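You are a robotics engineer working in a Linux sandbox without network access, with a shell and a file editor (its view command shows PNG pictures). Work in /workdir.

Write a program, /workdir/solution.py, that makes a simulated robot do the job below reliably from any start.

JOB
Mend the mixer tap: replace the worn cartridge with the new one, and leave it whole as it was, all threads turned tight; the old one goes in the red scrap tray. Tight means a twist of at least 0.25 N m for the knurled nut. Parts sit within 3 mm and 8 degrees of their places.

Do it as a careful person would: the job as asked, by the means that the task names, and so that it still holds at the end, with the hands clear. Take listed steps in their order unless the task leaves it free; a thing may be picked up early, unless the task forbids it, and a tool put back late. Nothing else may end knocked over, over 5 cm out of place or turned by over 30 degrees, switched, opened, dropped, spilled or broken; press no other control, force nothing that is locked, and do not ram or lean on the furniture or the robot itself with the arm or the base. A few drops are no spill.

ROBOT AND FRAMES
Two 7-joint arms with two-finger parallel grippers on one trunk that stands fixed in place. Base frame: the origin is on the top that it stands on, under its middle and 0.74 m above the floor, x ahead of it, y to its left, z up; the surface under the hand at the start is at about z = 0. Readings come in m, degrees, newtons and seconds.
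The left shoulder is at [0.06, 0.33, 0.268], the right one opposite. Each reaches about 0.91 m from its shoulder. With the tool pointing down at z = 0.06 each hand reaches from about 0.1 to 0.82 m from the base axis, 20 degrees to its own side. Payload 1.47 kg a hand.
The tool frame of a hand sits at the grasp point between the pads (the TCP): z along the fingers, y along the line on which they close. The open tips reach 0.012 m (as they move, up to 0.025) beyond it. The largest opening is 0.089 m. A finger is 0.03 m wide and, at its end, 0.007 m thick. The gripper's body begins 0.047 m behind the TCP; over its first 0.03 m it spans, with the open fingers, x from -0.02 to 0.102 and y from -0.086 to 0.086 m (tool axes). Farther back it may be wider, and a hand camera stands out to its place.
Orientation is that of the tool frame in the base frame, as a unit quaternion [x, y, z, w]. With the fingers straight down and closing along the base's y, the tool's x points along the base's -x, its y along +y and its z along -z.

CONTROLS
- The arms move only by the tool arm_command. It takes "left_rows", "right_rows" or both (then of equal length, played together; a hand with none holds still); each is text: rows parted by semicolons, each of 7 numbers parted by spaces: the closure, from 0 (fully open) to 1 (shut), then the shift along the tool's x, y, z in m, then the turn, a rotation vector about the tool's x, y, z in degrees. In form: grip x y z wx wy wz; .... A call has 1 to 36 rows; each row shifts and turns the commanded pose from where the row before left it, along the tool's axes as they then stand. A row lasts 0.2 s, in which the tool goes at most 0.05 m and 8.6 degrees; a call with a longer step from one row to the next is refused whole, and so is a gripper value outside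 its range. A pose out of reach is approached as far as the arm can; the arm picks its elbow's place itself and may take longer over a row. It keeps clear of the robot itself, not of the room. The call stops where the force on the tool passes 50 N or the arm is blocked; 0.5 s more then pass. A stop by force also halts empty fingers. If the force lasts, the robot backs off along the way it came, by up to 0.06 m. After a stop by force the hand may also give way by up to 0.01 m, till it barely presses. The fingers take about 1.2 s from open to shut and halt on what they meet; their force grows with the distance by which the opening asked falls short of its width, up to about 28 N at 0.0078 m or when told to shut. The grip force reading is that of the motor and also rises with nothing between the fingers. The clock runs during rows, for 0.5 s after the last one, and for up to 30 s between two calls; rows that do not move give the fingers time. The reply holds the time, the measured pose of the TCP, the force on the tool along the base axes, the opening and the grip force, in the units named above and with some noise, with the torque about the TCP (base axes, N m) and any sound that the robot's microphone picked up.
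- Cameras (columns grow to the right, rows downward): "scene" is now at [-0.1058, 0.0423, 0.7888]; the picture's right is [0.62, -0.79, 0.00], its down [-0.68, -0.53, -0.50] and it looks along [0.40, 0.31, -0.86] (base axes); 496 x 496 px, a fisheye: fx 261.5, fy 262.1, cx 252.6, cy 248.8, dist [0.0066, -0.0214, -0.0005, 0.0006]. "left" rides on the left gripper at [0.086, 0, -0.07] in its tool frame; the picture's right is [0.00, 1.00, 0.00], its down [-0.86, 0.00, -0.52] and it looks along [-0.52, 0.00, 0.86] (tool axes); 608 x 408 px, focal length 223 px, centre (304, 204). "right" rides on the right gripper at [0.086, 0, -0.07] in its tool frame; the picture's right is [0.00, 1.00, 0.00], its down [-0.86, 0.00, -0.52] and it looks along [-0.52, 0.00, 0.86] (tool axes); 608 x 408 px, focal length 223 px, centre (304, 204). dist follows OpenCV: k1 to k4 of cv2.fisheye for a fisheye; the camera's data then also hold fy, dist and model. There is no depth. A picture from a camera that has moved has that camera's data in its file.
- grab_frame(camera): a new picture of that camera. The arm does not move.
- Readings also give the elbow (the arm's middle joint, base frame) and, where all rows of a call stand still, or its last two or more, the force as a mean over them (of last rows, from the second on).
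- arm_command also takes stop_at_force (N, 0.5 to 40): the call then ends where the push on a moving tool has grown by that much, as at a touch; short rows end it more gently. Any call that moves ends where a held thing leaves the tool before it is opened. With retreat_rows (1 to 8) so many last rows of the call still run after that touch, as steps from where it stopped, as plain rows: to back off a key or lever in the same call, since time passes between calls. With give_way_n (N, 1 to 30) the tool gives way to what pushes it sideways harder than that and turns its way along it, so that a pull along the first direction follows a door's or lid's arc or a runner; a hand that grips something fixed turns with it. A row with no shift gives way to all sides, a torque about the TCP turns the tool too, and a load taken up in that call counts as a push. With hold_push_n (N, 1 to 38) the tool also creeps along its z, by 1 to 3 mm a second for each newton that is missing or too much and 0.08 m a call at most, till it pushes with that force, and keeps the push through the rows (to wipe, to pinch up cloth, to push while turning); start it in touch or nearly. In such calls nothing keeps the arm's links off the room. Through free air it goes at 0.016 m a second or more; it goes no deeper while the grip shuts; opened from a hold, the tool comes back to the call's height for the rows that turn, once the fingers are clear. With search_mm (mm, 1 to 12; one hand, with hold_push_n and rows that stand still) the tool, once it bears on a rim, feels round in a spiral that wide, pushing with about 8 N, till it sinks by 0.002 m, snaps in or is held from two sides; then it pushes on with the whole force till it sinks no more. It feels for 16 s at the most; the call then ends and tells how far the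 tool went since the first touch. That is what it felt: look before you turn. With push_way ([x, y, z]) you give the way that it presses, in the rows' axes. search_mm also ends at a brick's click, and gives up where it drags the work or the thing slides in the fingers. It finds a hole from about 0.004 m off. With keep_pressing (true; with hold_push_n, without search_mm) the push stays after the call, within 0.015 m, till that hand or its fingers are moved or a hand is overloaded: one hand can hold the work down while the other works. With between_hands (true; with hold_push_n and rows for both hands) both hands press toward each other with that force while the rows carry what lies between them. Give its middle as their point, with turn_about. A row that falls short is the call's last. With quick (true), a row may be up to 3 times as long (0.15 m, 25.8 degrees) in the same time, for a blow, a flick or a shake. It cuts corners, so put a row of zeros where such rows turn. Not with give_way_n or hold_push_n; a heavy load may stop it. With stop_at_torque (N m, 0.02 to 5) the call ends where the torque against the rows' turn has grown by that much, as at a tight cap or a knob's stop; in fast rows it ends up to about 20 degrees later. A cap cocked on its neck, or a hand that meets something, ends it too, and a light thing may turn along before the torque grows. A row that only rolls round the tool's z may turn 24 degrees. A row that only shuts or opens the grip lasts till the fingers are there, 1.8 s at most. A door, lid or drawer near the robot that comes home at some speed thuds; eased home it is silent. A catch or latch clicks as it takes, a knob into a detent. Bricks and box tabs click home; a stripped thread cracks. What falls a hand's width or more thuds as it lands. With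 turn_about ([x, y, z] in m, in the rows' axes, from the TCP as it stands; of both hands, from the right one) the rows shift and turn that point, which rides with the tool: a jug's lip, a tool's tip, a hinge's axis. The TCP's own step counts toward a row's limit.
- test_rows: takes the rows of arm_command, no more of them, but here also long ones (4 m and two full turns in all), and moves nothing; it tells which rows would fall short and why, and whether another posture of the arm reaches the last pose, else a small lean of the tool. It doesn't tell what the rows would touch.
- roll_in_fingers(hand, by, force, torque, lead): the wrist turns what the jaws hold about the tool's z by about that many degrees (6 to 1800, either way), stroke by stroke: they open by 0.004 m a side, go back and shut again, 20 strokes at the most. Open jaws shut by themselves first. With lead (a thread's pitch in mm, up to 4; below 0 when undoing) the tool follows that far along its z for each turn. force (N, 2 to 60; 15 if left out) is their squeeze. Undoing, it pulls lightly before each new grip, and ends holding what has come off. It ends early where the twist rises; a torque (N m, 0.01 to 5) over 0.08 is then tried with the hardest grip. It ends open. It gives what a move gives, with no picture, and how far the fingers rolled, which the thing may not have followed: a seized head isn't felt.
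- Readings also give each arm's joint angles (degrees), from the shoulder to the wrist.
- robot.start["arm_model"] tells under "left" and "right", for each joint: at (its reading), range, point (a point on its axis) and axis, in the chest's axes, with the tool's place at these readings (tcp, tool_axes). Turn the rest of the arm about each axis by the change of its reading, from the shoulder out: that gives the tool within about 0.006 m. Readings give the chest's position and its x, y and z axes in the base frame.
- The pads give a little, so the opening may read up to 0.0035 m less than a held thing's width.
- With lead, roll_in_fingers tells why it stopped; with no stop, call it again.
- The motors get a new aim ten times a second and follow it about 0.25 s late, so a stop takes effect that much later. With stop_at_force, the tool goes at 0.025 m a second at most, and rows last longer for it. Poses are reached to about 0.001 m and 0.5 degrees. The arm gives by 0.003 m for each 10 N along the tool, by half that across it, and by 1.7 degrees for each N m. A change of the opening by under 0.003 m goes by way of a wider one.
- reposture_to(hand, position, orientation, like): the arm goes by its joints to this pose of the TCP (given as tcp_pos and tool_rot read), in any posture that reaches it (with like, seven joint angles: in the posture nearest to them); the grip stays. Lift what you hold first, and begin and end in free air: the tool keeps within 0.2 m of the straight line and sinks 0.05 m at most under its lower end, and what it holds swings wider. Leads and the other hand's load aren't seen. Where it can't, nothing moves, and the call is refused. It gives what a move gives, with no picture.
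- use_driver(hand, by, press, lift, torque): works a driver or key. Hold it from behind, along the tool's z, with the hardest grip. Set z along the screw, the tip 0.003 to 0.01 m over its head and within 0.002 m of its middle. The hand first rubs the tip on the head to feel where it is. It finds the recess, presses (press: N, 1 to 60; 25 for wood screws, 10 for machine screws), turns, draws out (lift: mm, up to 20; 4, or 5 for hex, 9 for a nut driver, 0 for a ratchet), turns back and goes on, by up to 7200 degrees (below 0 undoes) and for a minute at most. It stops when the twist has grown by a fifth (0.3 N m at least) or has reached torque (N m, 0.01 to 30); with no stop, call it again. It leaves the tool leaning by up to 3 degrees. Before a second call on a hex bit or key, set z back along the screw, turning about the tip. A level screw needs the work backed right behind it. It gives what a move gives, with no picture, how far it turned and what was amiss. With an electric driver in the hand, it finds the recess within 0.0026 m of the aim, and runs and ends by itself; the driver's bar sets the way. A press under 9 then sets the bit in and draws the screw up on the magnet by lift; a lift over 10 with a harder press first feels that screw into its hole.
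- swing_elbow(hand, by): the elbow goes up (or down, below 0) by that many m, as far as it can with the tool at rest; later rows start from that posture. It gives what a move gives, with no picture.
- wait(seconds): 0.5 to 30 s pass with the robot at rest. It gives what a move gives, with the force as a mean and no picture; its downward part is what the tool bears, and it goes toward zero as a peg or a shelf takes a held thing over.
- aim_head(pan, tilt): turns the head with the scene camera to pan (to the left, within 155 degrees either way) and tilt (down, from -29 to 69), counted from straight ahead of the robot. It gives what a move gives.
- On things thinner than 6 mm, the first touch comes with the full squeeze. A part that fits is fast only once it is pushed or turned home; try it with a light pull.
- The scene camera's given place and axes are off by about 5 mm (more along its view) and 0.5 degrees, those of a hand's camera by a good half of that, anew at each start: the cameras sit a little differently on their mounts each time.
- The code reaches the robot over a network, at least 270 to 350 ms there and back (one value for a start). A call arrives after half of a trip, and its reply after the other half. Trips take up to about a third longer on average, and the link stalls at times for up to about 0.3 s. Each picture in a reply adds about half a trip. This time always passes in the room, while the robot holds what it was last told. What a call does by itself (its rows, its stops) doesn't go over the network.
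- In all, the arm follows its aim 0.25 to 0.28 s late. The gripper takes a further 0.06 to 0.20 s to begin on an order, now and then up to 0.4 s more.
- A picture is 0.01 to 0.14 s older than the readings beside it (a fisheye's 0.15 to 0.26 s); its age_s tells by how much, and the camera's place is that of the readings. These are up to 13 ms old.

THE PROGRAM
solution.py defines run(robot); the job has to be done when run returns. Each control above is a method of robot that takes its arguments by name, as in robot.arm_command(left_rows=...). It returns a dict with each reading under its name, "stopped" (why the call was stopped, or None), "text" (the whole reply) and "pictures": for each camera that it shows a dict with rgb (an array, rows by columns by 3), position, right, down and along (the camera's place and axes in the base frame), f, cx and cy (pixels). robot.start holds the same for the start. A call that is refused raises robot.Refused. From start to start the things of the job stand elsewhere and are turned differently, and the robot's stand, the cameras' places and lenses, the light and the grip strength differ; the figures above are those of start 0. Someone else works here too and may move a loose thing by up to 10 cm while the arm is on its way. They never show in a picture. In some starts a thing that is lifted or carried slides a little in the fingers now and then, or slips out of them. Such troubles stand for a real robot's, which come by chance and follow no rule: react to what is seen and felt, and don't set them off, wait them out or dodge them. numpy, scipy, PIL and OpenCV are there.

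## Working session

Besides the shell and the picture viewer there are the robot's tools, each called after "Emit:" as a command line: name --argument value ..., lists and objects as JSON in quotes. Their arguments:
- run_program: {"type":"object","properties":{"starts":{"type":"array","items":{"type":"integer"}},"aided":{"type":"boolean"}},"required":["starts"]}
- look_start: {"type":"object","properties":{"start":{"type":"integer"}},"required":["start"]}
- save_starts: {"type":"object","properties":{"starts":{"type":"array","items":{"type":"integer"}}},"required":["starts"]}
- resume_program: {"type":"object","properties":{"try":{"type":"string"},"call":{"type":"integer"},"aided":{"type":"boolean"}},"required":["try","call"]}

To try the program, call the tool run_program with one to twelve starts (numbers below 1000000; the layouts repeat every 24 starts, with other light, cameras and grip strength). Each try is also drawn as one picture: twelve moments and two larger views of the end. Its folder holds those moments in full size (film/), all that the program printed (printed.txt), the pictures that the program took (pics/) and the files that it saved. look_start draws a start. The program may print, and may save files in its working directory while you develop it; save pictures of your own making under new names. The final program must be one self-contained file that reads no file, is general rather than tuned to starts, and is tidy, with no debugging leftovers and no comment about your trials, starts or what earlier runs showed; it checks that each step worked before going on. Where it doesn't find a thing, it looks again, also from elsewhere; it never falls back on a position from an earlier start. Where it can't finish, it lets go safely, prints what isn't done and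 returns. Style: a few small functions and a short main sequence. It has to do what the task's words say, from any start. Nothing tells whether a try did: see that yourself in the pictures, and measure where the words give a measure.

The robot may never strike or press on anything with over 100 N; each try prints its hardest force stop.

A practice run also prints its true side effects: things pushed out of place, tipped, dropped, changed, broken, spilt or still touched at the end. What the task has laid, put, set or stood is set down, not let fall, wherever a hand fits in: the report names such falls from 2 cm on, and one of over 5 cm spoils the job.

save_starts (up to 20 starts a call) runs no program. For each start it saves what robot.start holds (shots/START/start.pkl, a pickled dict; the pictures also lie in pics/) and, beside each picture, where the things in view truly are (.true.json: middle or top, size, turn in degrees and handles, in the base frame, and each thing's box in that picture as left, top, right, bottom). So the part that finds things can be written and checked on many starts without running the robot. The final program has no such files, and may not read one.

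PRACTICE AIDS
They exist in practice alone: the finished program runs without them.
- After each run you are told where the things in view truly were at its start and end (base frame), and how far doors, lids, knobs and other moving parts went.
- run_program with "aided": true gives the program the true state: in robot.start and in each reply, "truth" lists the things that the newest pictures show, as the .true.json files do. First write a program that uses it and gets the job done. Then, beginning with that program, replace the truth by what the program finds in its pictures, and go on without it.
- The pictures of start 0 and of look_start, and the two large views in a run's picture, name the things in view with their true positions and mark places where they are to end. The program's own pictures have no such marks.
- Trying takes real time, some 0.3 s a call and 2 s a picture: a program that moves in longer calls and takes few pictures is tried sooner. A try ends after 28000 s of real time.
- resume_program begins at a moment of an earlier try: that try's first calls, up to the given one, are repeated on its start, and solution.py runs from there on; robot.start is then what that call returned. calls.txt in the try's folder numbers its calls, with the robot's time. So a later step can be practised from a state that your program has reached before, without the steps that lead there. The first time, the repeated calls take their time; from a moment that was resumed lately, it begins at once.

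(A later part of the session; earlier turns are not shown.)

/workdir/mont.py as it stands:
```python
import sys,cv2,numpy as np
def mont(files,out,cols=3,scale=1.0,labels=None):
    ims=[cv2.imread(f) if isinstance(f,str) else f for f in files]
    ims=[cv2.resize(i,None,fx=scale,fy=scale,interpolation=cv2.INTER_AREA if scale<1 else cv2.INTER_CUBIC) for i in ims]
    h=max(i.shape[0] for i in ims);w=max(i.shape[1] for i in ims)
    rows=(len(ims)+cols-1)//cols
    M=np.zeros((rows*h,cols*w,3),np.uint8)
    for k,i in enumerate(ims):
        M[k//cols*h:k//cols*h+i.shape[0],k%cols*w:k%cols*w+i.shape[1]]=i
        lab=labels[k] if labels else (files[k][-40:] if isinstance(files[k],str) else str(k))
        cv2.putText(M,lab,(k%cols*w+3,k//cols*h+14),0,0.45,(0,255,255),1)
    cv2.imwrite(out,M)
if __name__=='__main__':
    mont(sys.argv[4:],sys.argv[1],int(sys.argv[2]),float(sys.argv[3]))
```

```bash
cd /workdir && cat ls_truth.py && python3 ls_truth.py | head -60; cat shots/0/pics/000_scene.true.json; cat shots/0/pics/000_scene.json
```

```text
import json,glob,pickle,sys,os
for s in sorted(int(x) for x in os.listdir('shots')):
    th={}
    for f in glob.glob(f'shots/{s}/pics/*.true.json'):
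        for t in json.load(open(f))['things']: th[t['name']]=t
    st=pickle.load(open(f'shots/{s}/start.pkl','rb'))
    print(s, ' | '.join(f"{n[:7]} {t.get('centre',t.get('top'))} {t['yaw']:.0f}" for n,t in sorted(th.items())), st['left_tcp_pos'], st['right_tcp_pos'], st['head pan, tilt'])
0 leaflet [0.548, -0.216, 0.133] 162 | new car [0.764, 0.199, 0.035] -131 | scrap [0.02, 0.195, 0.004] 176 | tap han [0.548, 0.065, 0.15] 180 | trim do [0.58, 0.065, 0.117] 180 [0.3885, 0.2514, 0.3446] [0.3187, -0.0321, 0.4098] [38.0, 59.8]
1 leaflet [0.606, -0.14, 0.133] -160 | new car [0.654, 0.209, 0.035] -145 | scrap [0.02, 0.195, 0.004] 176 | tap han [0.548, 0.065, 0.15] -180 | trim do [0.58, 0.065, 0.117] 180 [0.3989, 0.2345, 0.3639] [0.3167, -0.0486, 0.3763] [22.2, 55.6]
2 leaflet [0.581, -0.182, 0.133] 162 | new car [0.534, 0.164, 0.035] -47 | scrap [0.02, 0.195, 0.004] 176 | tap han [0.548, 0.065, 0.15] 180 | trim do [0.58, 0.065, 0.117] 180 [0.3026, 0.2486, 0.4191] [0.3172, -0.0447, 0.3724] [43.1, 68.8]
3 leaflet [0.693, -0.179, 0.133] -162 | new car [0.615, 0.196, 0.035] 40 | scrap [0.02, 0.195, 0.004] 176 | tap han [0.548, 0.065, 0.15] 180 | trim do [0.58, 0.065, 0.117] 180 [0.4014, 0.2308, 0.3108] [0.3801, -0.0938, 0.3618] [11.5, 63.6]
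4 new car [0.307, -0.24, 0.035] -2 | scrap [0.295, 0.38, 0.004] 86 | tap han [0.165, -0.148, 0.15] 90 | trim do [0.165, -0.18, 0.117] 90 [0.4617, 0.029, 0.3521] [0.3463, -0.3068, 0.38] [-17.5, 47.6]
5 leaflet [0.508, -0.122, 0.133] -47 | new car [0.199, 0.001, 0.035] -94 | scrap [0.555, -0.69, 0.004] -49 | tap han [0.274, -0.224, 0.15] -45 | trim do [0.251, -0.202, 0.117] -45 [0.3911, -0.0198, 0.4101] [0.365, -0.4093, 0.3955] [-51.3, 50.6]
6 new car [0.335, -0.205, 0.035] -132 | scrap [0.295, 0.38, 0.004] 86 | tap han [0.165, -0.148, 0.15] 90 | trim do [0.165, -0.18, 0.117] 90 [0.4628, 0.0003, 0.3619] [0.415, -0.3897, 0.3273] [-11.5, 58.7]
7 leaflet [0.564, -0.177, 0.133] 163 | new car [0.703, 0.023, 0.035] -96 | scrap [0.02, 0.195, 0.004] 176 | tap han [0.548, 0.065, 0.15] 180 | trim do [0.58, 0.065, 0.117] 180 [0.3279, 0.2144, 0.3776] [0.386, -0.0662, 0.3443] [-0.5, 65.5]
8 leaflet [0.425, 0.023, 0.133] -40 | new car [0.17, 0.006, 0.035] -15 | scrap [0.555, -0.69, 0.004] -49 | tap han [0.274, -0.224, 0.15] -45 | trim do [0.251, -0.202, 0.117] -45 [0.388, -0.0525, 0.2904] [0.3269, -0.4087, 0.3795] [-31.2, 43.5]
9 new car [0.545, 0.216, 0.035] 96 | scrap [0.02, 0.195, 0.004] 176 | tap han [0.548, 0.065, 0.15] 180 | trim do [0.58, 0.065, 0.117] 180 [0.353, 0.2991, 0.3806] [0.319, -0.0302, 0.3835] [26.9, 50.3]
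10 new car [0.118, -0.082, 0.035] 143 | tap han [0.115, 0.102, 0.15] 90 | trim do [0.115, 0.07, 0.117] 90 [0.4477, 0.4881, 0.3999] [0.3914, 0.018, 0.3858] [12.0, 64.2]
11 leaflet [0.535, -0.245, 0.133] -78 | new car [0.126, 0.066, 0.035] 99 | scrap [0.105, -0.68, 0.004] -94 | tap han [0.235, -0.152, 0.15] -90 | trim do [0.235, -0.12, 0.117] -90 [0.3191, -0.0276, 0.3965] [0.3673, -0.4447, 0.3587] [-64.7, 68.8]
12 leaflet [0.544, -0.181, 0.133] -70 | new car [0.072, -0.09, 0.035] 177 | tap han [0.235, -0.152, 0.15] -90 | trim do [0.235, -0.12, 0.117] -90 [0.316, -0.0521, 0.4122] [0.3333, -0.4915, 0.3636] [-71.8, 59.7]
13 leaflet [0.551, -0.21, 0.133] -161 | new car [0.703, 0.096, 0.035] -36 | scrap [0.02, 0.195, 0.004] 176 | tap han [0.548, 0.065, 0.15] 180 | trim do [0.58, 0.065, 0.117] 180 [0.3612, 0.2898, 0.3985] [0.3172, -0.046, 0.3726] [43.8, 48.7]
14 new car [0.184, -0.313, 0.035] -112 | tap han [0.115, -0.098, 0.15] 90 | trim do [0.115, -0.13, 0.117] 90 [0.4619, 0.0267, 0.376] [0.44, -0.4343, 0.3735] [33.6, 52.4]
15 leaflet [0.569, -0.319, 0.133] -175 | new car [0.565, -0.078, 0.035] 175 | scrap [0.02, 0.195, 0.004] 176 | tap han [0.548, 0.065, 0.15] 180 | trim do [0.58, 0.065, 0.117] 180 [0.3375, 0.1985, 0.3646] [0.3679, -0.1344, 0.3383] [40.3, 68.8]
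16 new car [0.255, -0.325, 0.035] -174 | scrap [0.295, 0.38, 0.004] 86 | tap han [0.165, -0.148, 0.15] 90 | trim do [0.165, -0.18, 0.117] 90 [0.4617, -0.0279, 0.3516] [0.3815, -0.5149, 0.3368] [7.7, 65.5]
17 new car [0.317, 0.132, 0.035] 178 | red scr [0.295, 0.68, 0.015] 86 | scrap [0.295, 0.68, 0.004] 86 | tap han [0.165, 0.152, 0.15] 90 | trim do [0.165, 0.12, 0.117] 90 [0.363, 0.5237, 0.3521] [0.3174, 0.0441, 0.372] [35.0, 68.8]
18 leaflet [0.6, -0.237, 0.133] 165 | new car [0.762, 0.039, 0.035] -79 | scrap [0.02, 0.195, 0.004] 176 | tap han [0.548, 0.065, 0.15] 180 | trim do [0.58, 0.065, 0.117] 180 [0.3295, 0.2112, 0.394] [0.3783, -0.1021, 0.3921] [26.0, 64.4]
19 leaflet [0.697, -0.142, 0.133] -177 | new car [0.622, 0.183, 0.035] 59 | scrap [0.02, 0.195, 0.004] 176 | tap han [0.548, 0.065, 0.15] 180 | trim do [0.58, 0.065, 0.117] 180 [0.3867, 0.2541, 0.3724] [0.3901, -0.0346, 0.3367] [27.7, 68.8]
20 leaflet [0.533, 0.043, 0.133] -109 | new car [0.311, 0.219, 0.035] 67 | tap han [0.185, -0.002, 0.15] -90 | trim do [0.185, 0.03, 0.117] -90 [0.3182, 0.0378, 0.3745] [0.3713, -0.2761, 0.3383] [-4.9, 46.5]
21 leaflet [0.589, -0.235, 0.133] -106 | new car [0.154, -0.03, 0.035] -133 | tap han [0.235, -0.152, 0.15] -90 | trim do [0.235, -0.12, 0.117] -90 [0.3909, -0.0243, 0.3985] [0.3157, -0.4549, 0.4026] [-62.0, 62.0]
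22 leaflet [0.665, -0.178, 0.133] -162 | new car [0.587, 0.235, 0.035] 96 | scrap [0.02, 0.195, 0.004] 176 | tap han [0.548, 0.065, 0.15] 180 | trim do [0.58, 0.065, 0.117] 180 [0.3609, 0.2897, 0.3355] [0.3836, -0.0795, 0.3314] [18.5, 50.7]
23 leaflet [0.57, -0.179, 0.133] -80 | new car [0.148, -0.227, 0.035] 86 | scrap [0.105, -0.68, 0.004] -94 | tap han [0.235, -0.152, 0.15] -90 | trim do [0.235, -0.12, 0.117] -90 [0.3873, -0.057, 0.3325] [0.3813, -0.4665, 0.3524] [-33.9, 56.8]
24 leaflet [0.548, -0.216, 0.133] 162 | new car [0.764, 0.199, 0.035] -131 | scrap [0.02, 0.195, 0.004] 176 | tap han [0.548, 0.065, 0.15] 180 | trim do [0.58, 0.065, 0.117] 180 [0.3586, 0.293, 0.323] [0.4598, -0.0529, 0.3584] [-12.9, 57.8]
25 leaflet [0.606, -0.14, 0.133] -160 | new car [0.654, 0.209, 0.035] -145 | scrap [0.02, 0.195, 0.004] 176 | tap han [0.548, 0.065, 0.15] 180 | trim do [0.58, 0.065, 0.117] 180 [0.3726, 0.2744, 0.392] [0.3801, -0.0939, 0.3138] [14.9, 56.4]
26 leaflet [0.581, -0.182, 0.133] 162 | new car [0.534, 0.164, 0.035] -47 | scrap [0.02, 0.195, 0.004] 176 | tap han [0.548, 0.065, 0.15] 180 | trim do [0.58, 0.065, 0.117] 180 [0.3001, 0.2518, 0.4008] [0.377, -0.1055, 0.3862] [18.3, 65.9]
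27 leaflet [0.693, -0.179, 0.133] -162 | new car [0.615, 0.196, 0.035] 40 | scrap [0.02, 0.195, 0.004] 176 | tap han [0.548, 0.065, 0.15] 180 | trim do [0.58, 0.065, 0.117] 180 [0.3378, 0.1979, 0.3421] [0.3787, -0.1002, 0.3181] [12.2, 60.7]
48 leaflet [0.548, -0.216, 0.133] 162 | new car [0.764, 0.199, 0.035] -131 | scrap [0.02, 0.195, 0.004] 176 | tap han [0.548, 0.065, 0.15] 180 | trim do [0.58, 0.065, 0.117] 180 [0.3017, 0.2498, 0.4023] [0.3786, -0.1001, 0.3652] [50.8, 68.8]
49 leaflet [0.606, -0.14, 0.133] -160 | new car [0.654, 0.209, 0.035] -145 | scrap [0.02, 0.195, 0.004] 176 | tap han [0.548, 0.065, 0.15] 180 | trim do [0.58, 0.065, 0.117] 180 [0.374, 0.2728, 0.3905] [0.3851, -0.0717, 0.3815] [-3.9, 54.8]
100 new car [0.307, -0.239, 0.035] -2 | scrap [0.295, 0.38, 0.004] 86 | tap han [0.165, -0.148, 0.15] 90 | trim do [0.165, -0.18, 0.117] 90 [0.4628, -0.0035, 0.3589] [0.4133, -0.5036, 0.4173] [-8.1, 51.9]
101 leaflet [0.508, -0.122, 0.133] -47 | new car [0.199, 0.001, 0.035] -94 | red scr [0.555, -0.69, 0.015] -49 | scrap [0.555, -0.69, 0.004] -49 | tap han [0.274, -0.224, 0.15] -45 | trim do [0.251, -0.202, 0.117] -45 [0.3899, -0.038, 0.3328] [0.3653, -0.5264, 0.3414] [-50.2, 42.8]
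{"time_s": 0.0, "things": [{"name": "new cartridge", "centre": [0.764, 0.199, 0.035], "size": [0.035, 0.035, 0.069], "yaw": -131.0, "tilt": 0, "foot_top_z": [0.0, 0.069], "box": [341, 173, 352, 189]}, {"name": "tap handle", "centre": [0.548, 0.065, 0.15], "size": [0.099, 0.036, 0.034], "yaw": 180.0, "tilt": 3, "foot_top_z": [0.13, 0.17], "box": [359, 197, 376, 217]}, {"name": "trim dome", "centre": [0.58, 0.065, 0.117], "size": [0.054, 0.054, 0.028], "yaw": 180.0, "tilt": 0, "foot_top_z": [0.103, 0.131], "box": [358, 202, 374, 218]}, {"name": "scrap", "top": [0.02, 0.195, 0.004], "size": [0.124, 0.094], "yaw": 176.0}, {"name": "leaflet", "centre": [0.548, -0.216, 0.133], "size": [0.42, 0.193, 0.265], "yaw": 162.0, "tilt": 0, "foot_top_z": [0.0, 0.265], "box": [360, 210, 480, 331]}]}{"position": [-0.1058, 0.0423, 0.7888], "right": [0.6155, -0.7882, 0.0], "down": [-0.6812, -0.5319, -0.5031], "along": [0.3965, 0.3096, -0.8642], "f": 261.5, "cx": 252.6, "cy": 248.8, "fy": 262.1, "dist": [0.0066, -0.0214, -0.0005, 0.0006], "model": "fisheye", "age_s": 0.205}
```

```bash
cd /workdir && python3 mont.py v/m.png 4 0.9 $(for s in 0 4 5 10 11 14 17 20 12 23 8 15; do echo shots/$s/pics/000_scene.png; done); ls runs/004_start20/pics runs/014_start1/pics; cat dev/e13.py
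```

```text
runs/004_start20/pics:
000_left.json
000_left.png
000_right.json
000_right.png
000_scene.json
000_scene.png
003_left.json
003_left.png
006_left.json
006_left.png
008_left.json
008_left.png
010_left.json
010_left.png
013_left.json
013_left.png
015_left.json
015_left.png
017_left.json
017_left.png
021_left.json
021_left.png
023_left.json
023_left.png
026_left.json
026_left.png
028_left.json
028_left.png

runs/014_start1/pics:
000_left.json
000_left.png
000_right.json
000_right.png
000_scene.json
000_scene.png
086_left.json
086_left.png
089_left.json
089_left.png
094_left.json
094_left.png
096_left.json
096_left.png
098_left.json
098_left.png
100_left.json
100_left.png
103_left.json
103_left.png
105_left.json
105_left.png
107_left.json
107_left.png
119_left.json
119_left.png
126_left.json
126_left.png
133_left.json
133_left.png
141_left.json
141_left.png
149_left.json
149_left.png
157_left.json
157_left.png
165_left.json
165_left.png
173_left.json
173_left.png
def run(robot):
    b = Bot(robot); h='left'
    T = np.array([0.58,0.065,0])
    go(b,h,[0.45,0.2,0.3],down(90)); go(b,h,T+[0,0,0.22],down(180))
    take(b,h,T+[0,0,0.159],180,0.036,0.05); put(b,h,[0.42,0.2],180,0.027)
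    for name,z,off in (('tap handle',0.027,0.0315),('new cartridge',0.063,0)):
      for k in range(5):
        t=pt(b,h,name)
        if t is None: go(b,h,[0.55,0.2,0.25],down(180)); t=pt(b,h,name)
        if t['tilt']>5: break
        y=t['yaw']%360; p=np.array(t['centre'])-rz(y)@[off,0,0]
        if off==0: y=180
        b.grip[h]=0
        if np.linalg.norm(b.pose(h)[0][:2]-p[:2])>0.01:
            go(b,h,[*b.pose(h)[0][:2],0.2]); go(b,h,[*p[:2],0.2],down(y))
        go(b,h,[*p[:2],z],down(y),step=0.02); b.setgrip(h,1,1)
        r=lift(b,h,0.15); 
        if not r['stopped']: r=go(b,h,[p[0]-0.03,p[1]+0.03,z+0.15])
        if not r['stopped']: r=go(b,h,[p[0],p[1],z+0.15])
        print('CARRIED' if not r['stopped'] else 'LOST', name, r[h+'_tcp_pos'],r[h+'_width']); pt(b,h,name)
        if not r['stopped']:
            go(b,h,[*p[:2],z+0.006]); press(b,h,0.012,3,0.003)
        b.setgrip(h,0.2,1)
      go(b,h,[*b.pose(h)[0][:2],0.2])
```

View /workdir/v/m.png

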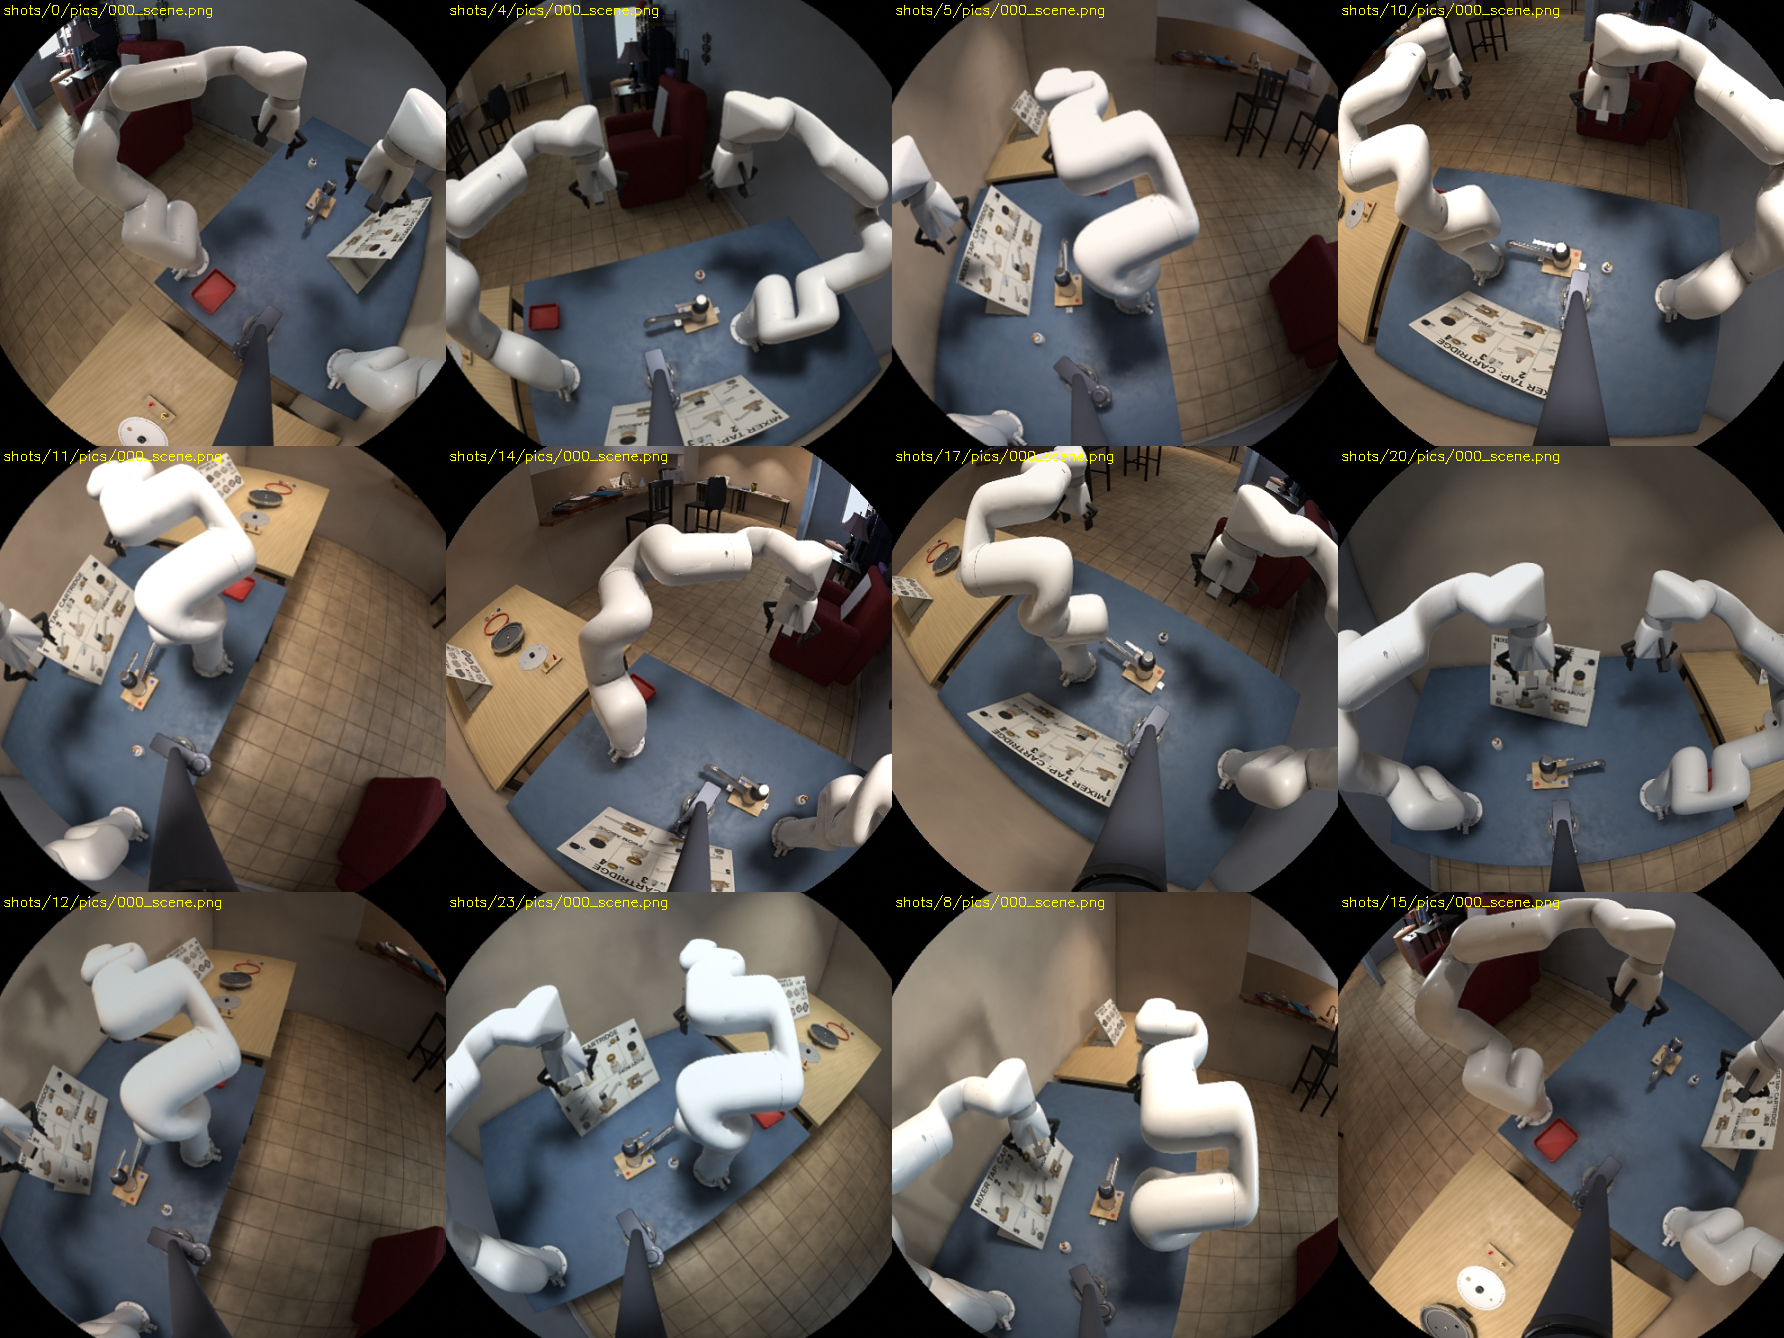

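```bash
cd /workdir && python3 mont.py v/m.png 3 1.0 $(ls runs/004_start20/pics/*left.png); python3 mont.py v/m2.png 3 1.0 $(ls runs/014_start1/pics/*left.png | head -12)
```

```text
(no output)
```

View /workdir/v/m.png

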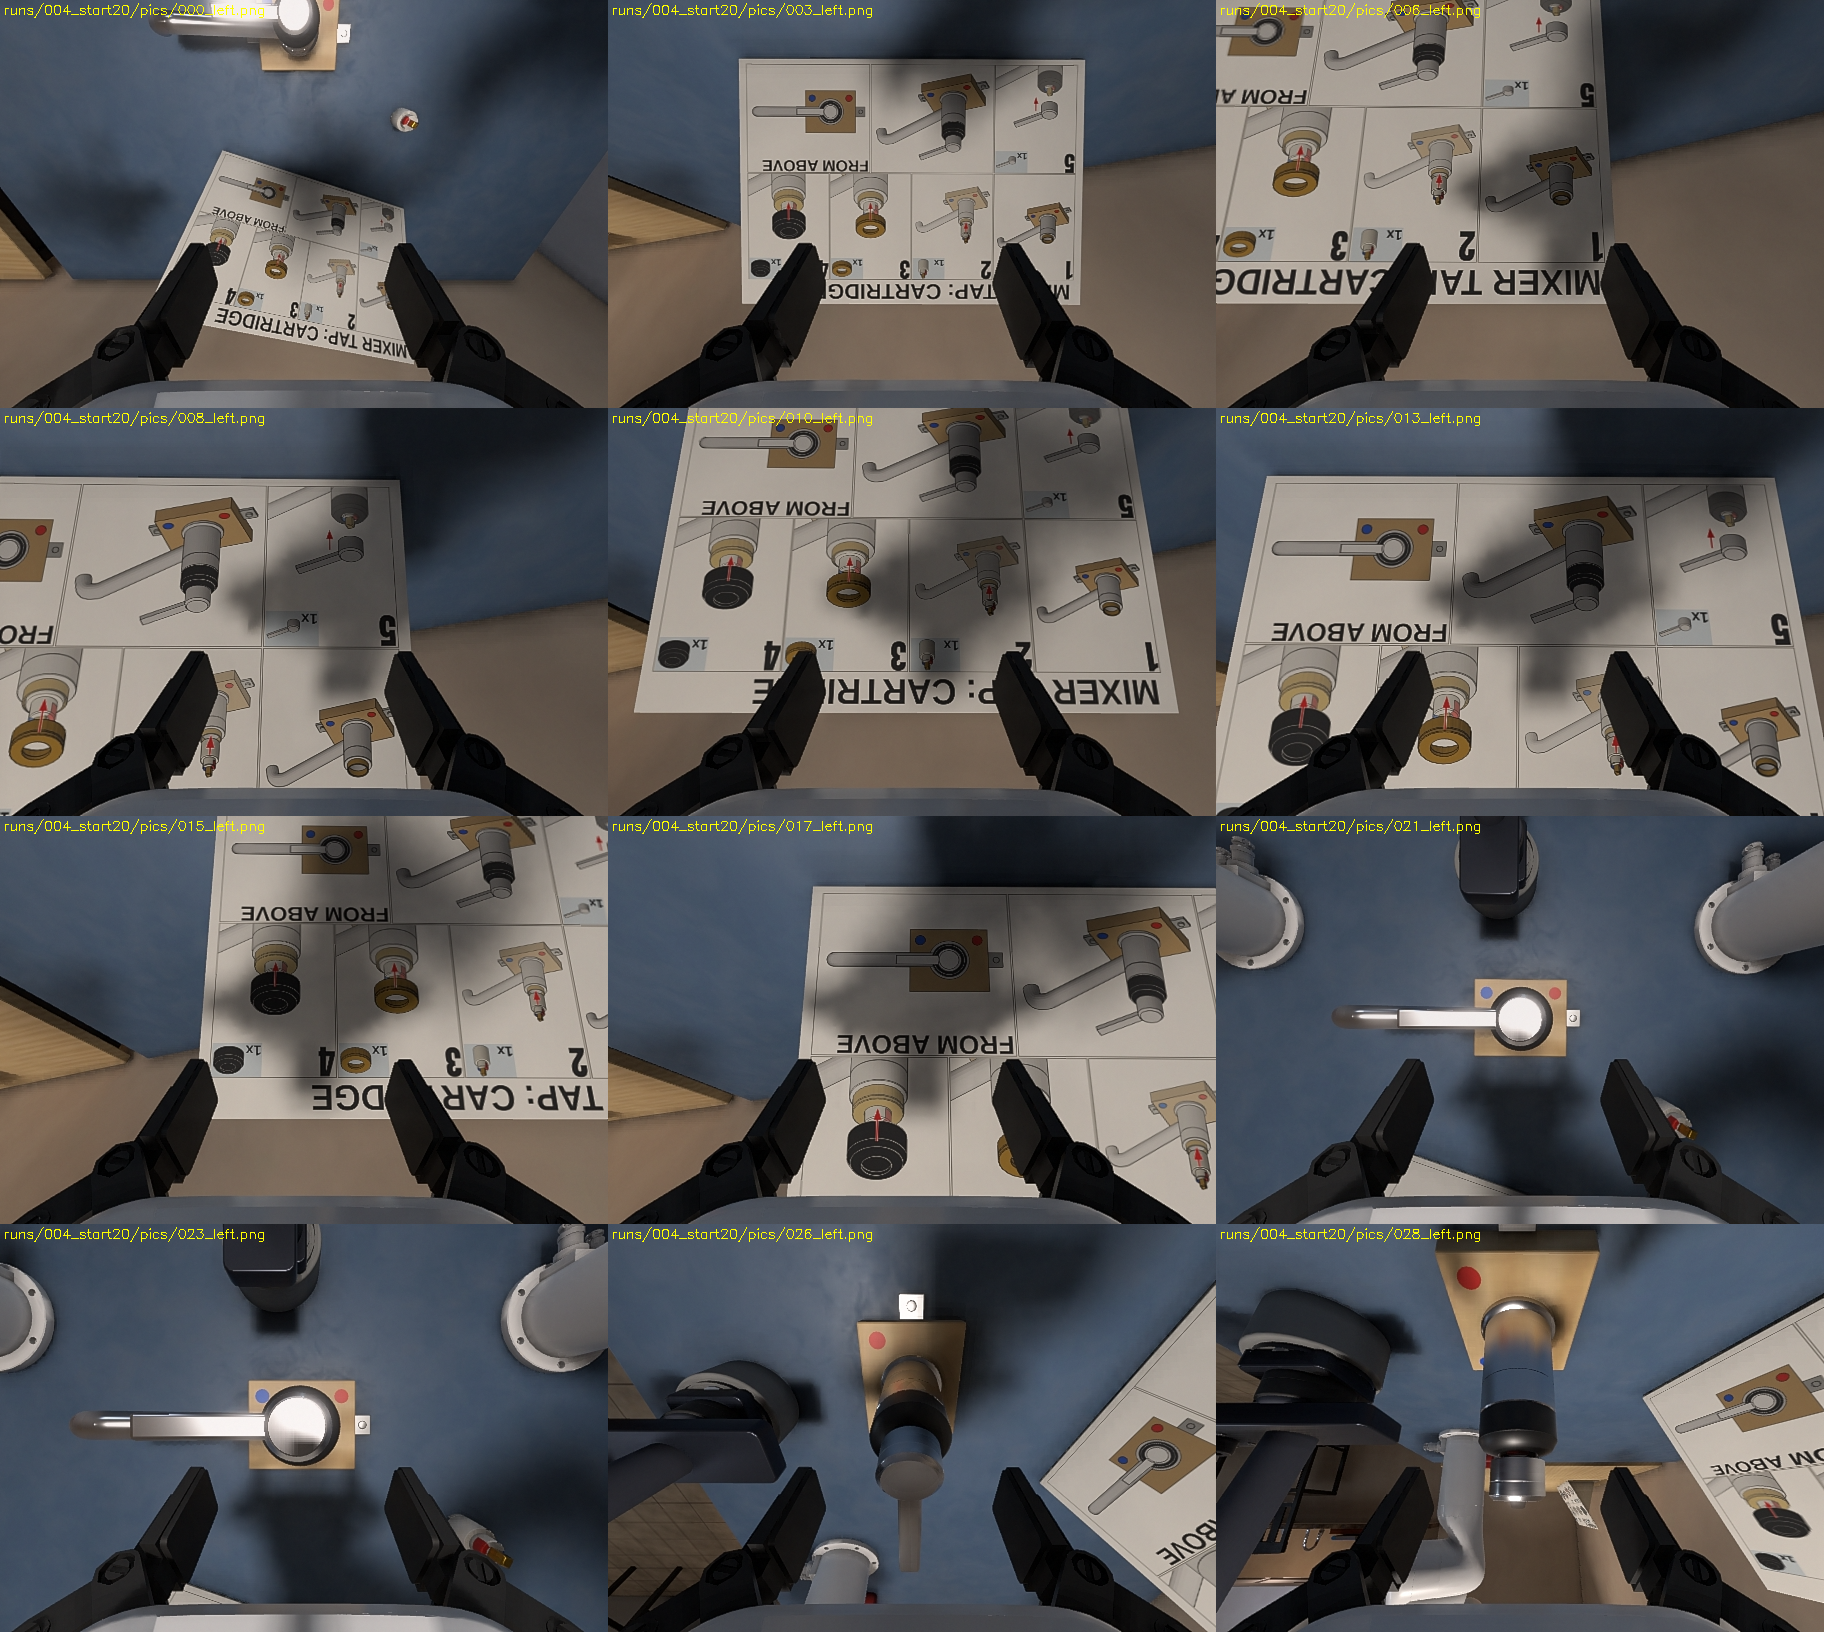

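View /workdir/v/m2.png

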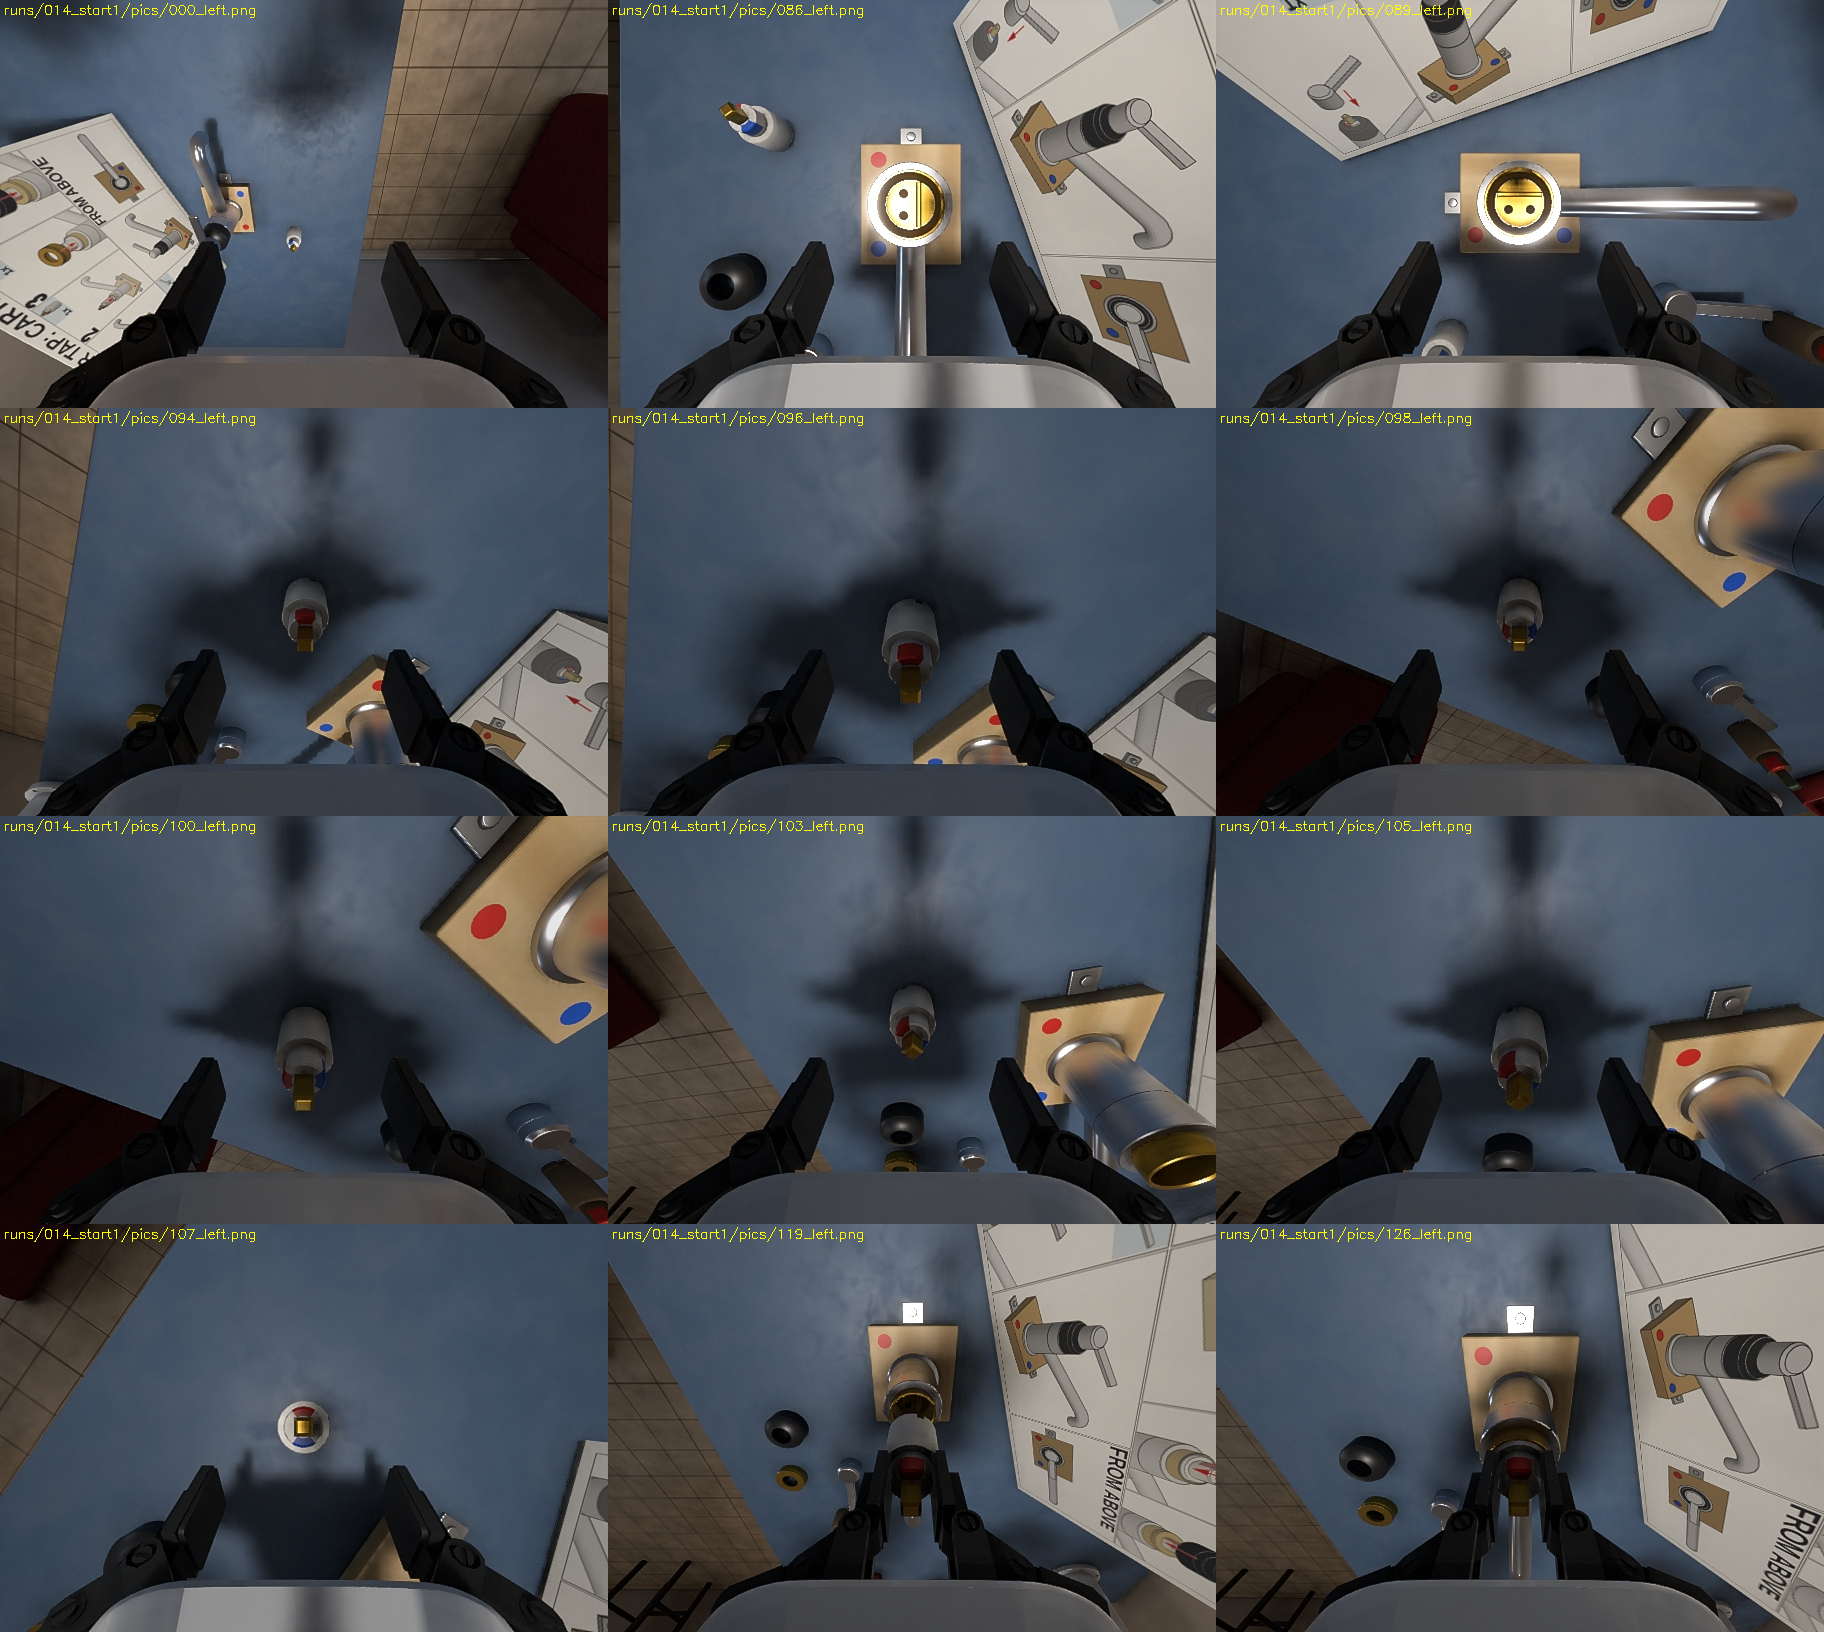

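```bash
cd /workdir && python3 -c "
import pickle,json
s=pickle.load(open('shots/0/start.pkl','rb'))
print(s.keys())
for h in ('left','right'):
    m=s['arm_model'][h]; print(h, m.keys() if isinstance(m,dict) else type(m))
    print(m)
print(s['text'])
import numpy as np
from scipy.spatial.transform import Rotation as R
for k in range(0,28,3):
    s=pickle.load(open(f'shots/{k}/start.pkl','rb'))
    for h in ('left','right'):
        P=s['pictures'][h]; Rm=R.from_quat(s[h+'_tool_rot']).as_matrix()
        print(k,h,np.round(Rm.T@(np.array(P['position'])-s[h+'_tcp_pos']),4),np.round(Rm.T@P['along'],3),P['f'],P['rgb'].shape,end=' | ')
    P=s['pictures']['scene']; print(P['position'],P['f'],P['rgb'].shape)
"; ls runs/016_start1; tail -20 runs/016_start1/printed.txt | cut -c1-250
```

```text
dict_keys(['stopped', 'text', 't', 'left_tcp_pos', 'left_tool_rot', 'left_contact_force', 'left_ft_torque', 'left_width', 'left_grasp_force', 'left_joint angles', 'left_elbow', 'right_tcp_pos', 'right_tool_rot', 'right_contact_force', 'right_ft_torque', 'right_width', 'right_grasp_force', 'right_joint angles', 'right_elbow', 'chest position', 'chest axes', 'head pan, tilt', 'pictures', 'arm_model'])
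left dict_keys(['at', 'range', 'point', 'axis', 'slides', 'tcp', 'tool_axes'])
{'at': [48.95, -31.35, -26.08, 123.28, -13.35, 85.49, -152.69], 'range': [[-175.0, 175.0], [-116.0, 118.0], [-175.0, 175.0], [-3.0, 181.0], [-175.0, 175.0], [-95.0, 178.0], [-175.0, 175.0]], 'point': [[0.06, 0.33, 0.0], [0.06, 0.33, 0.0], [-0.0401, 0.445, 0.2503], [0.0037, 0.4298, 0.2748], [0.3205, 0.2861, 0.3233], [0.3205, 0.2861, 0.3233], [0.3881, 0.2513, 0.2263]], 'axis': [[0.0, 0.0, -1.0], [0.7542, 0.6567, 0.0], [0.3417, -0.3924, -0.854], [0.4309, 0.8729, -0.2287], [-0.8857, 0.4576, 0.078], [0.4591, 0.8884, 0.0015], [-0.0013, -0.001, 1.0]], 'slides': [False, False, False, False, False, False, False], 'tcp': [0.3883, 0.2515, 0.0765], 'tool_axes': [[-1.0, 0.0003, -0.0013], [0.0003, 1.0, 0.001], [0.0013, 0.001, -1.0]]}
right dict_keys(['at', 'range', 'point', 'axis', 'slides', 'tcp', 'tool_axes'])
{'at': [44.03, -14.14, 4.11, 101.74, 1.01, 92.37, -131.93], 'range': [[-175.0, 175.0], [-116.0, 118.0], [-175.0, 175.0], [-3.0, 181.0], [-175.0, 175.0], [-95.0, 178.0], [-175.0, 175.0]], 'point': [[0.06, -0.33, 0.0], [0.06, -0.33, 0.0], [0.0085, -0.3797, 0.2842], [0.0424, -0.3417, 0.297], [0.268, -0.0887, 0.3885], [0.268, -0.0887, 0.3885], [0.3188, -0.0321, 0.2915]], 'axis': [[0.0, 0.0, 1.0], [-0.695, 0.719, 0.0], [-0.1756, -0.1698, 0.9697], [-0.7432, 0.6688, -0.0175], [0.6678, 0.7432, 0.0412], [-0.7438, 0.6684, 0.0001], [-0.0001, -0.0001, -1.0]], 'slides': [False, False, False, False, False, False, False], 'tcp': [0.3188, -0.0322, 0.1417], 'tool_axes': [[-1.0, 0.0002, 0.0001], [0.0002, 1.0, -0.0001], [-0.0001, -0.0001, -1.0]]}
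t: 0.0
left_tcp_pos: [0.3885, 0.2514, 0.3446]
left_tool_rot: [0.0, 1.0, 0.001, 0.001]
left_contact_force: [0.2, -0.8, -0.8]
left_ft_torque: [0.02, 0.0, -0.01]
left_width: 0.0889
left_grasp_force: 0.0
left_joint angles: [49.0, -31.4, -26.1, 123.3, -13.3, 85.5, -152.7]
left_elbow: [0.0059, 0.4295, 0.5428]
right_tcp_pos: [0.3187, -0.0321, 0.4098]
right_tool_rot: [0.0, 1.0, 0.0, 0.0]
right_contact_force: [-0.3, 0.6, -0.4]
right_ft_torque: [0.0, 0.02, 0.0]
right_width: 0.0887
right_grasp_force: 0.1
right_joint angles: [44.0, -14.1, 4.1, 101.7, 1.0, 92.4, -131.9]
right_elbow: [0.0396, -0.3433, 0.5635]
chest position: [0.0001, -0.0001, 0.2681]
chest axes: [[1.0, -0.0002, 0.0], [0.0002, 1.0, 0.0], [0.0, 0.0, 1.0]]
head pan, tilt: [38.0, 59.8]
0 left [ 0.0865 -0.0007 -0.0704] [-0.515  0.001  0.857] 222.6 (408, 608, 3) | 0 right [ 0.0858  0.0002 -0.0692] [-0.516  0.002  0.857] 222.6 (408, 608, 3) | [-0.1058  0.0423  0.7888] 261.5 (496, 496, 3)
3 left [ 0.0871  0.0001 -0.0706] [-0.518 -0.     0.855] 222.6 (408, 608, 3) | 3 right [ 0.0862 -0.0004 -0.0694] [-0.518 -0.     0.856] 222.6 (408, 608, 3) | [-0.0974  0.0128  0.7842] 261.5 (496, 496, 3)
6 left [ 0.086   0.0005 -0.0705] [-0.518  0.     0.855] 222.6 (408, 608, 3) | 6 right [ 0.087   0.0002 -0.0693] [-0.518  0.     0.855] 222.6 (408, 608, 3) | [-0.0914 -0.0139  0.7901] 261.5 (496, 496, 3)
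9 left [ 0.0871  0.0008 -0.0696] [-0.517 -0.001  0.856] 222.6 (408, 608, 3) | 9 right [ 0.0865  0.0001 -0.0693] [-0.517 -0.     0.856] 222.6 (408, 608, 3) | [-0.0895  0.0357  0.801 ] 261.5 (496, 496, 3)
12 left [ 0.0865 -0.0002 -0.0705] [-0.518  0.     0.855] 222.6 (408, 608, 3) | 12 right [ 0.0861 -0.0003 -0.0696] [-0.518  0.     0.855] 222.6 (408, 608, 3) | [-0.1385 -0.0653  0.7888] 261.5 (496, 496, 3)
15 left [ 0.0858  0.0009 -0.0709] [-0.518  0.001  0.855] 222.6 (408, 608, 3) | 15 right [ 0.0867  0.0002 -0.0694] [-0.518  0.     0.855] 222.6 (408, 608, 3) | [-0.1163  0.0371  0.7788] 261.5 (496, 496, 3)
18 left [ 0.0862 -0.0005 -0.0702] [-0.518  0.     0.856] 222.6 (408, 608, 3) | 18 right [ 0.0861  0.     -0.0694] [-0.517  0.001  0.856] 222.6 (408, 608, 3) | [-0.1034  0.0276  0.7834] 261.5 (496, 496, 3)
21 left [ 0.086   0.0005 -0.0702] [-0.517  0.     0.856] 222.6 (408, 608, 3) | 21 right [ 0.0865  0.0002 -0.0696] [-0.516 -0.     0.856] 222.6 (408, 608, 3) | [-0.129  -0.0583  0.7862] 261.5 (496, 496, 3)
24 left [ 0.0862 -0.0003 -0.0702] [-0.516 -0.002  0.856] 222.6 (408, 608, 3) | 24 right [ 0.0862  0.0003 -0.0693] [-0.517 -0.002  0.856] 222.6 (408, 608, 3) | [-0.0907 -0.0159  0.7912] 261.5 (496, 496, 3)
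27 left [ 0.0864 -0.0006 -0.0707] [-0.517  0.     0.856] 222.6 (408, 608, 3) | 27 right [ 0.086   0.0004 -0.0693] [-0.517  0.     0.856] 222.6 (408, 608, 3) | [-0.094   0.0143  0.7876] 261.5 (496, 496, 3)
calls.txt
film
film.png
pics
printed.txt
solution.py
go left [0.6552 0.2096 0.2128] err [-0.1  0.1  0.5] 0.3 F [0.6, 0.0, -1.4] w 0.024 t 139.7 J [45.6, 36.3, -48.4, 80.9, 27.2, 74.9, -4.2] []
go left [0.625 0.239 0.213] err [-0.1  0.6 -0.3] 0.0 F [-0.3, -0.1, -1.1] w 0.024 t 141.3 J [49.7, 29.1, -51.2, 92.1, 23.6, 70.4, -5.9] []
go left [0.655 0.209 0.213] err [-0.6  0.5  0.7] 0.1 F [-0.2, 0.3, -0.4] w 0.024 t 143.0 J [45.2, 35.9, -47.6, 81.1, 26.6, 74.6, -3.8] []
CARRIED new cartridge [0.6544, 0.2095, 0.2137] 0.024
    new cartridge ([0.654, 0.21, 0.185], -145.0, 0, [0.151, 0.22])
go left [0.655 0.209 0.069] err [ 0.4  0.4 -0.3] 0.1 F [0.3, 0.4, -0.4] w 0.024 t 145.8 J [43.9, 45.4, -42.2, 90.8, 34.5, 57.5, -8.7] []
left [0.6563, 0.208, 0.0626] [  -0.     0.2 -179.9] F [1.1, 0.0, 0.6] T [0.0, -0.02, 0.0] w 0.024 gf 28.2 J7 -8.7 t 147.4 ["stopped in row 4 (left hand): the force on the tool changed by as much as was asked; the commanded pose now lies on the row's 
grip left 0.2 w 0.0713 gf 0.2 F [0.1, 1.2, -0.1] T [0.0, -0.02, 0.02] t 149.2 J [43.7, 46.0, -41.6, 90.8, 34.7, 56.9, -8.7] []
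    new cartridge ([0.656, 0.208, 0.035], -145.0, 0, [0.0, 0.069])
go left [0.656 0.208 0.063] err [0.1 0.1 0.6] 0.2 F [0.3, -0.5, -0.2] w 0.089 t 151.3 J [43.7, 46.0, -41.7, 90.6, 34.6, 57.0, -8.6] []
grip left 1 w 0.0239 gf 28.1 F [0.5, 0.1, -0.1] T [0.0, 0.01, -0.02] t 153.6 J [43.7, 46.0, -41.7, 90.6, 34.6, 57.0, -8.6] []
go left [0.6561 0.2079 0.2135] err [-0.5 -0.1 -0.5] 0.1 F [0.1, 0.0, -1.2] w 0.0239 t 157.1 J [45.0, 36.1, -47.3, 80.7, 26.6, 74.7, -3.6] []
go left [0.626 0.238 0.213] err [ 0.2 -0.3 -0.7] 0.1 F [-0.3, 0.5, -0.5] w 0.0239 t 158.9 J [48.9, 28.9, -49.9, 91.7, 23.1, 70.3, -5.4] []
go left [0.656 0.208 0.213] err [1.1 0.1 0.8] 0.1 F [0.0, 0.4, -1.1] w 0.0239 t 160.5 J [44.2, 36.1, -46.3, 80.1, 26.1, 74.8, -3.3] []
CARRIED new cartridge [0.6571, 0.2081, 0.2138] 0.0239
    new cartridge ([0.657, 0.208, 0.185], -145.0, 0, [0.151, 0.22])
go left [0.656 0.208 0.069] err [ 0.1 -0.7  0.3] 0.3 F [0.1, 0.5, -0.8] w 0.0239 t 163.3 J [43.7, 45.2, -41.6, 90.8, 34.1, 57.2, -8.4] []
left [0.6566, 0.2073, 0.0635] [   0.4   -0.2 -180. ] F [0.4, 0.6, 0.8] T [0.03, -0.01, 0.0] w 0.0239 gf 27.7 J7 -8.5 t 164.9 ["stopped in row 4 (left hand): the force on the tool changed by as much as was asked; the commanded pose now lies on the row
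grip left 0.2 w 0.0707 gf 0.0 F [0.3, 0.4, -0.7] T [0.02, 0.02, 0.0] t 166.9 J [43.4, 45.7, -41.1, 90.7, 34.3, 56.6, -8.5] []
go left [0.6565 0.207  0.2   ] err [-1.3  0.6 -0.2] 0.0 F [-1.0, 0.7, 0.2] w 0.0707 t 169.0 J [45.2, 36.2, -46.7, 82.7, 26.8, 72.4, -3.9] []
```

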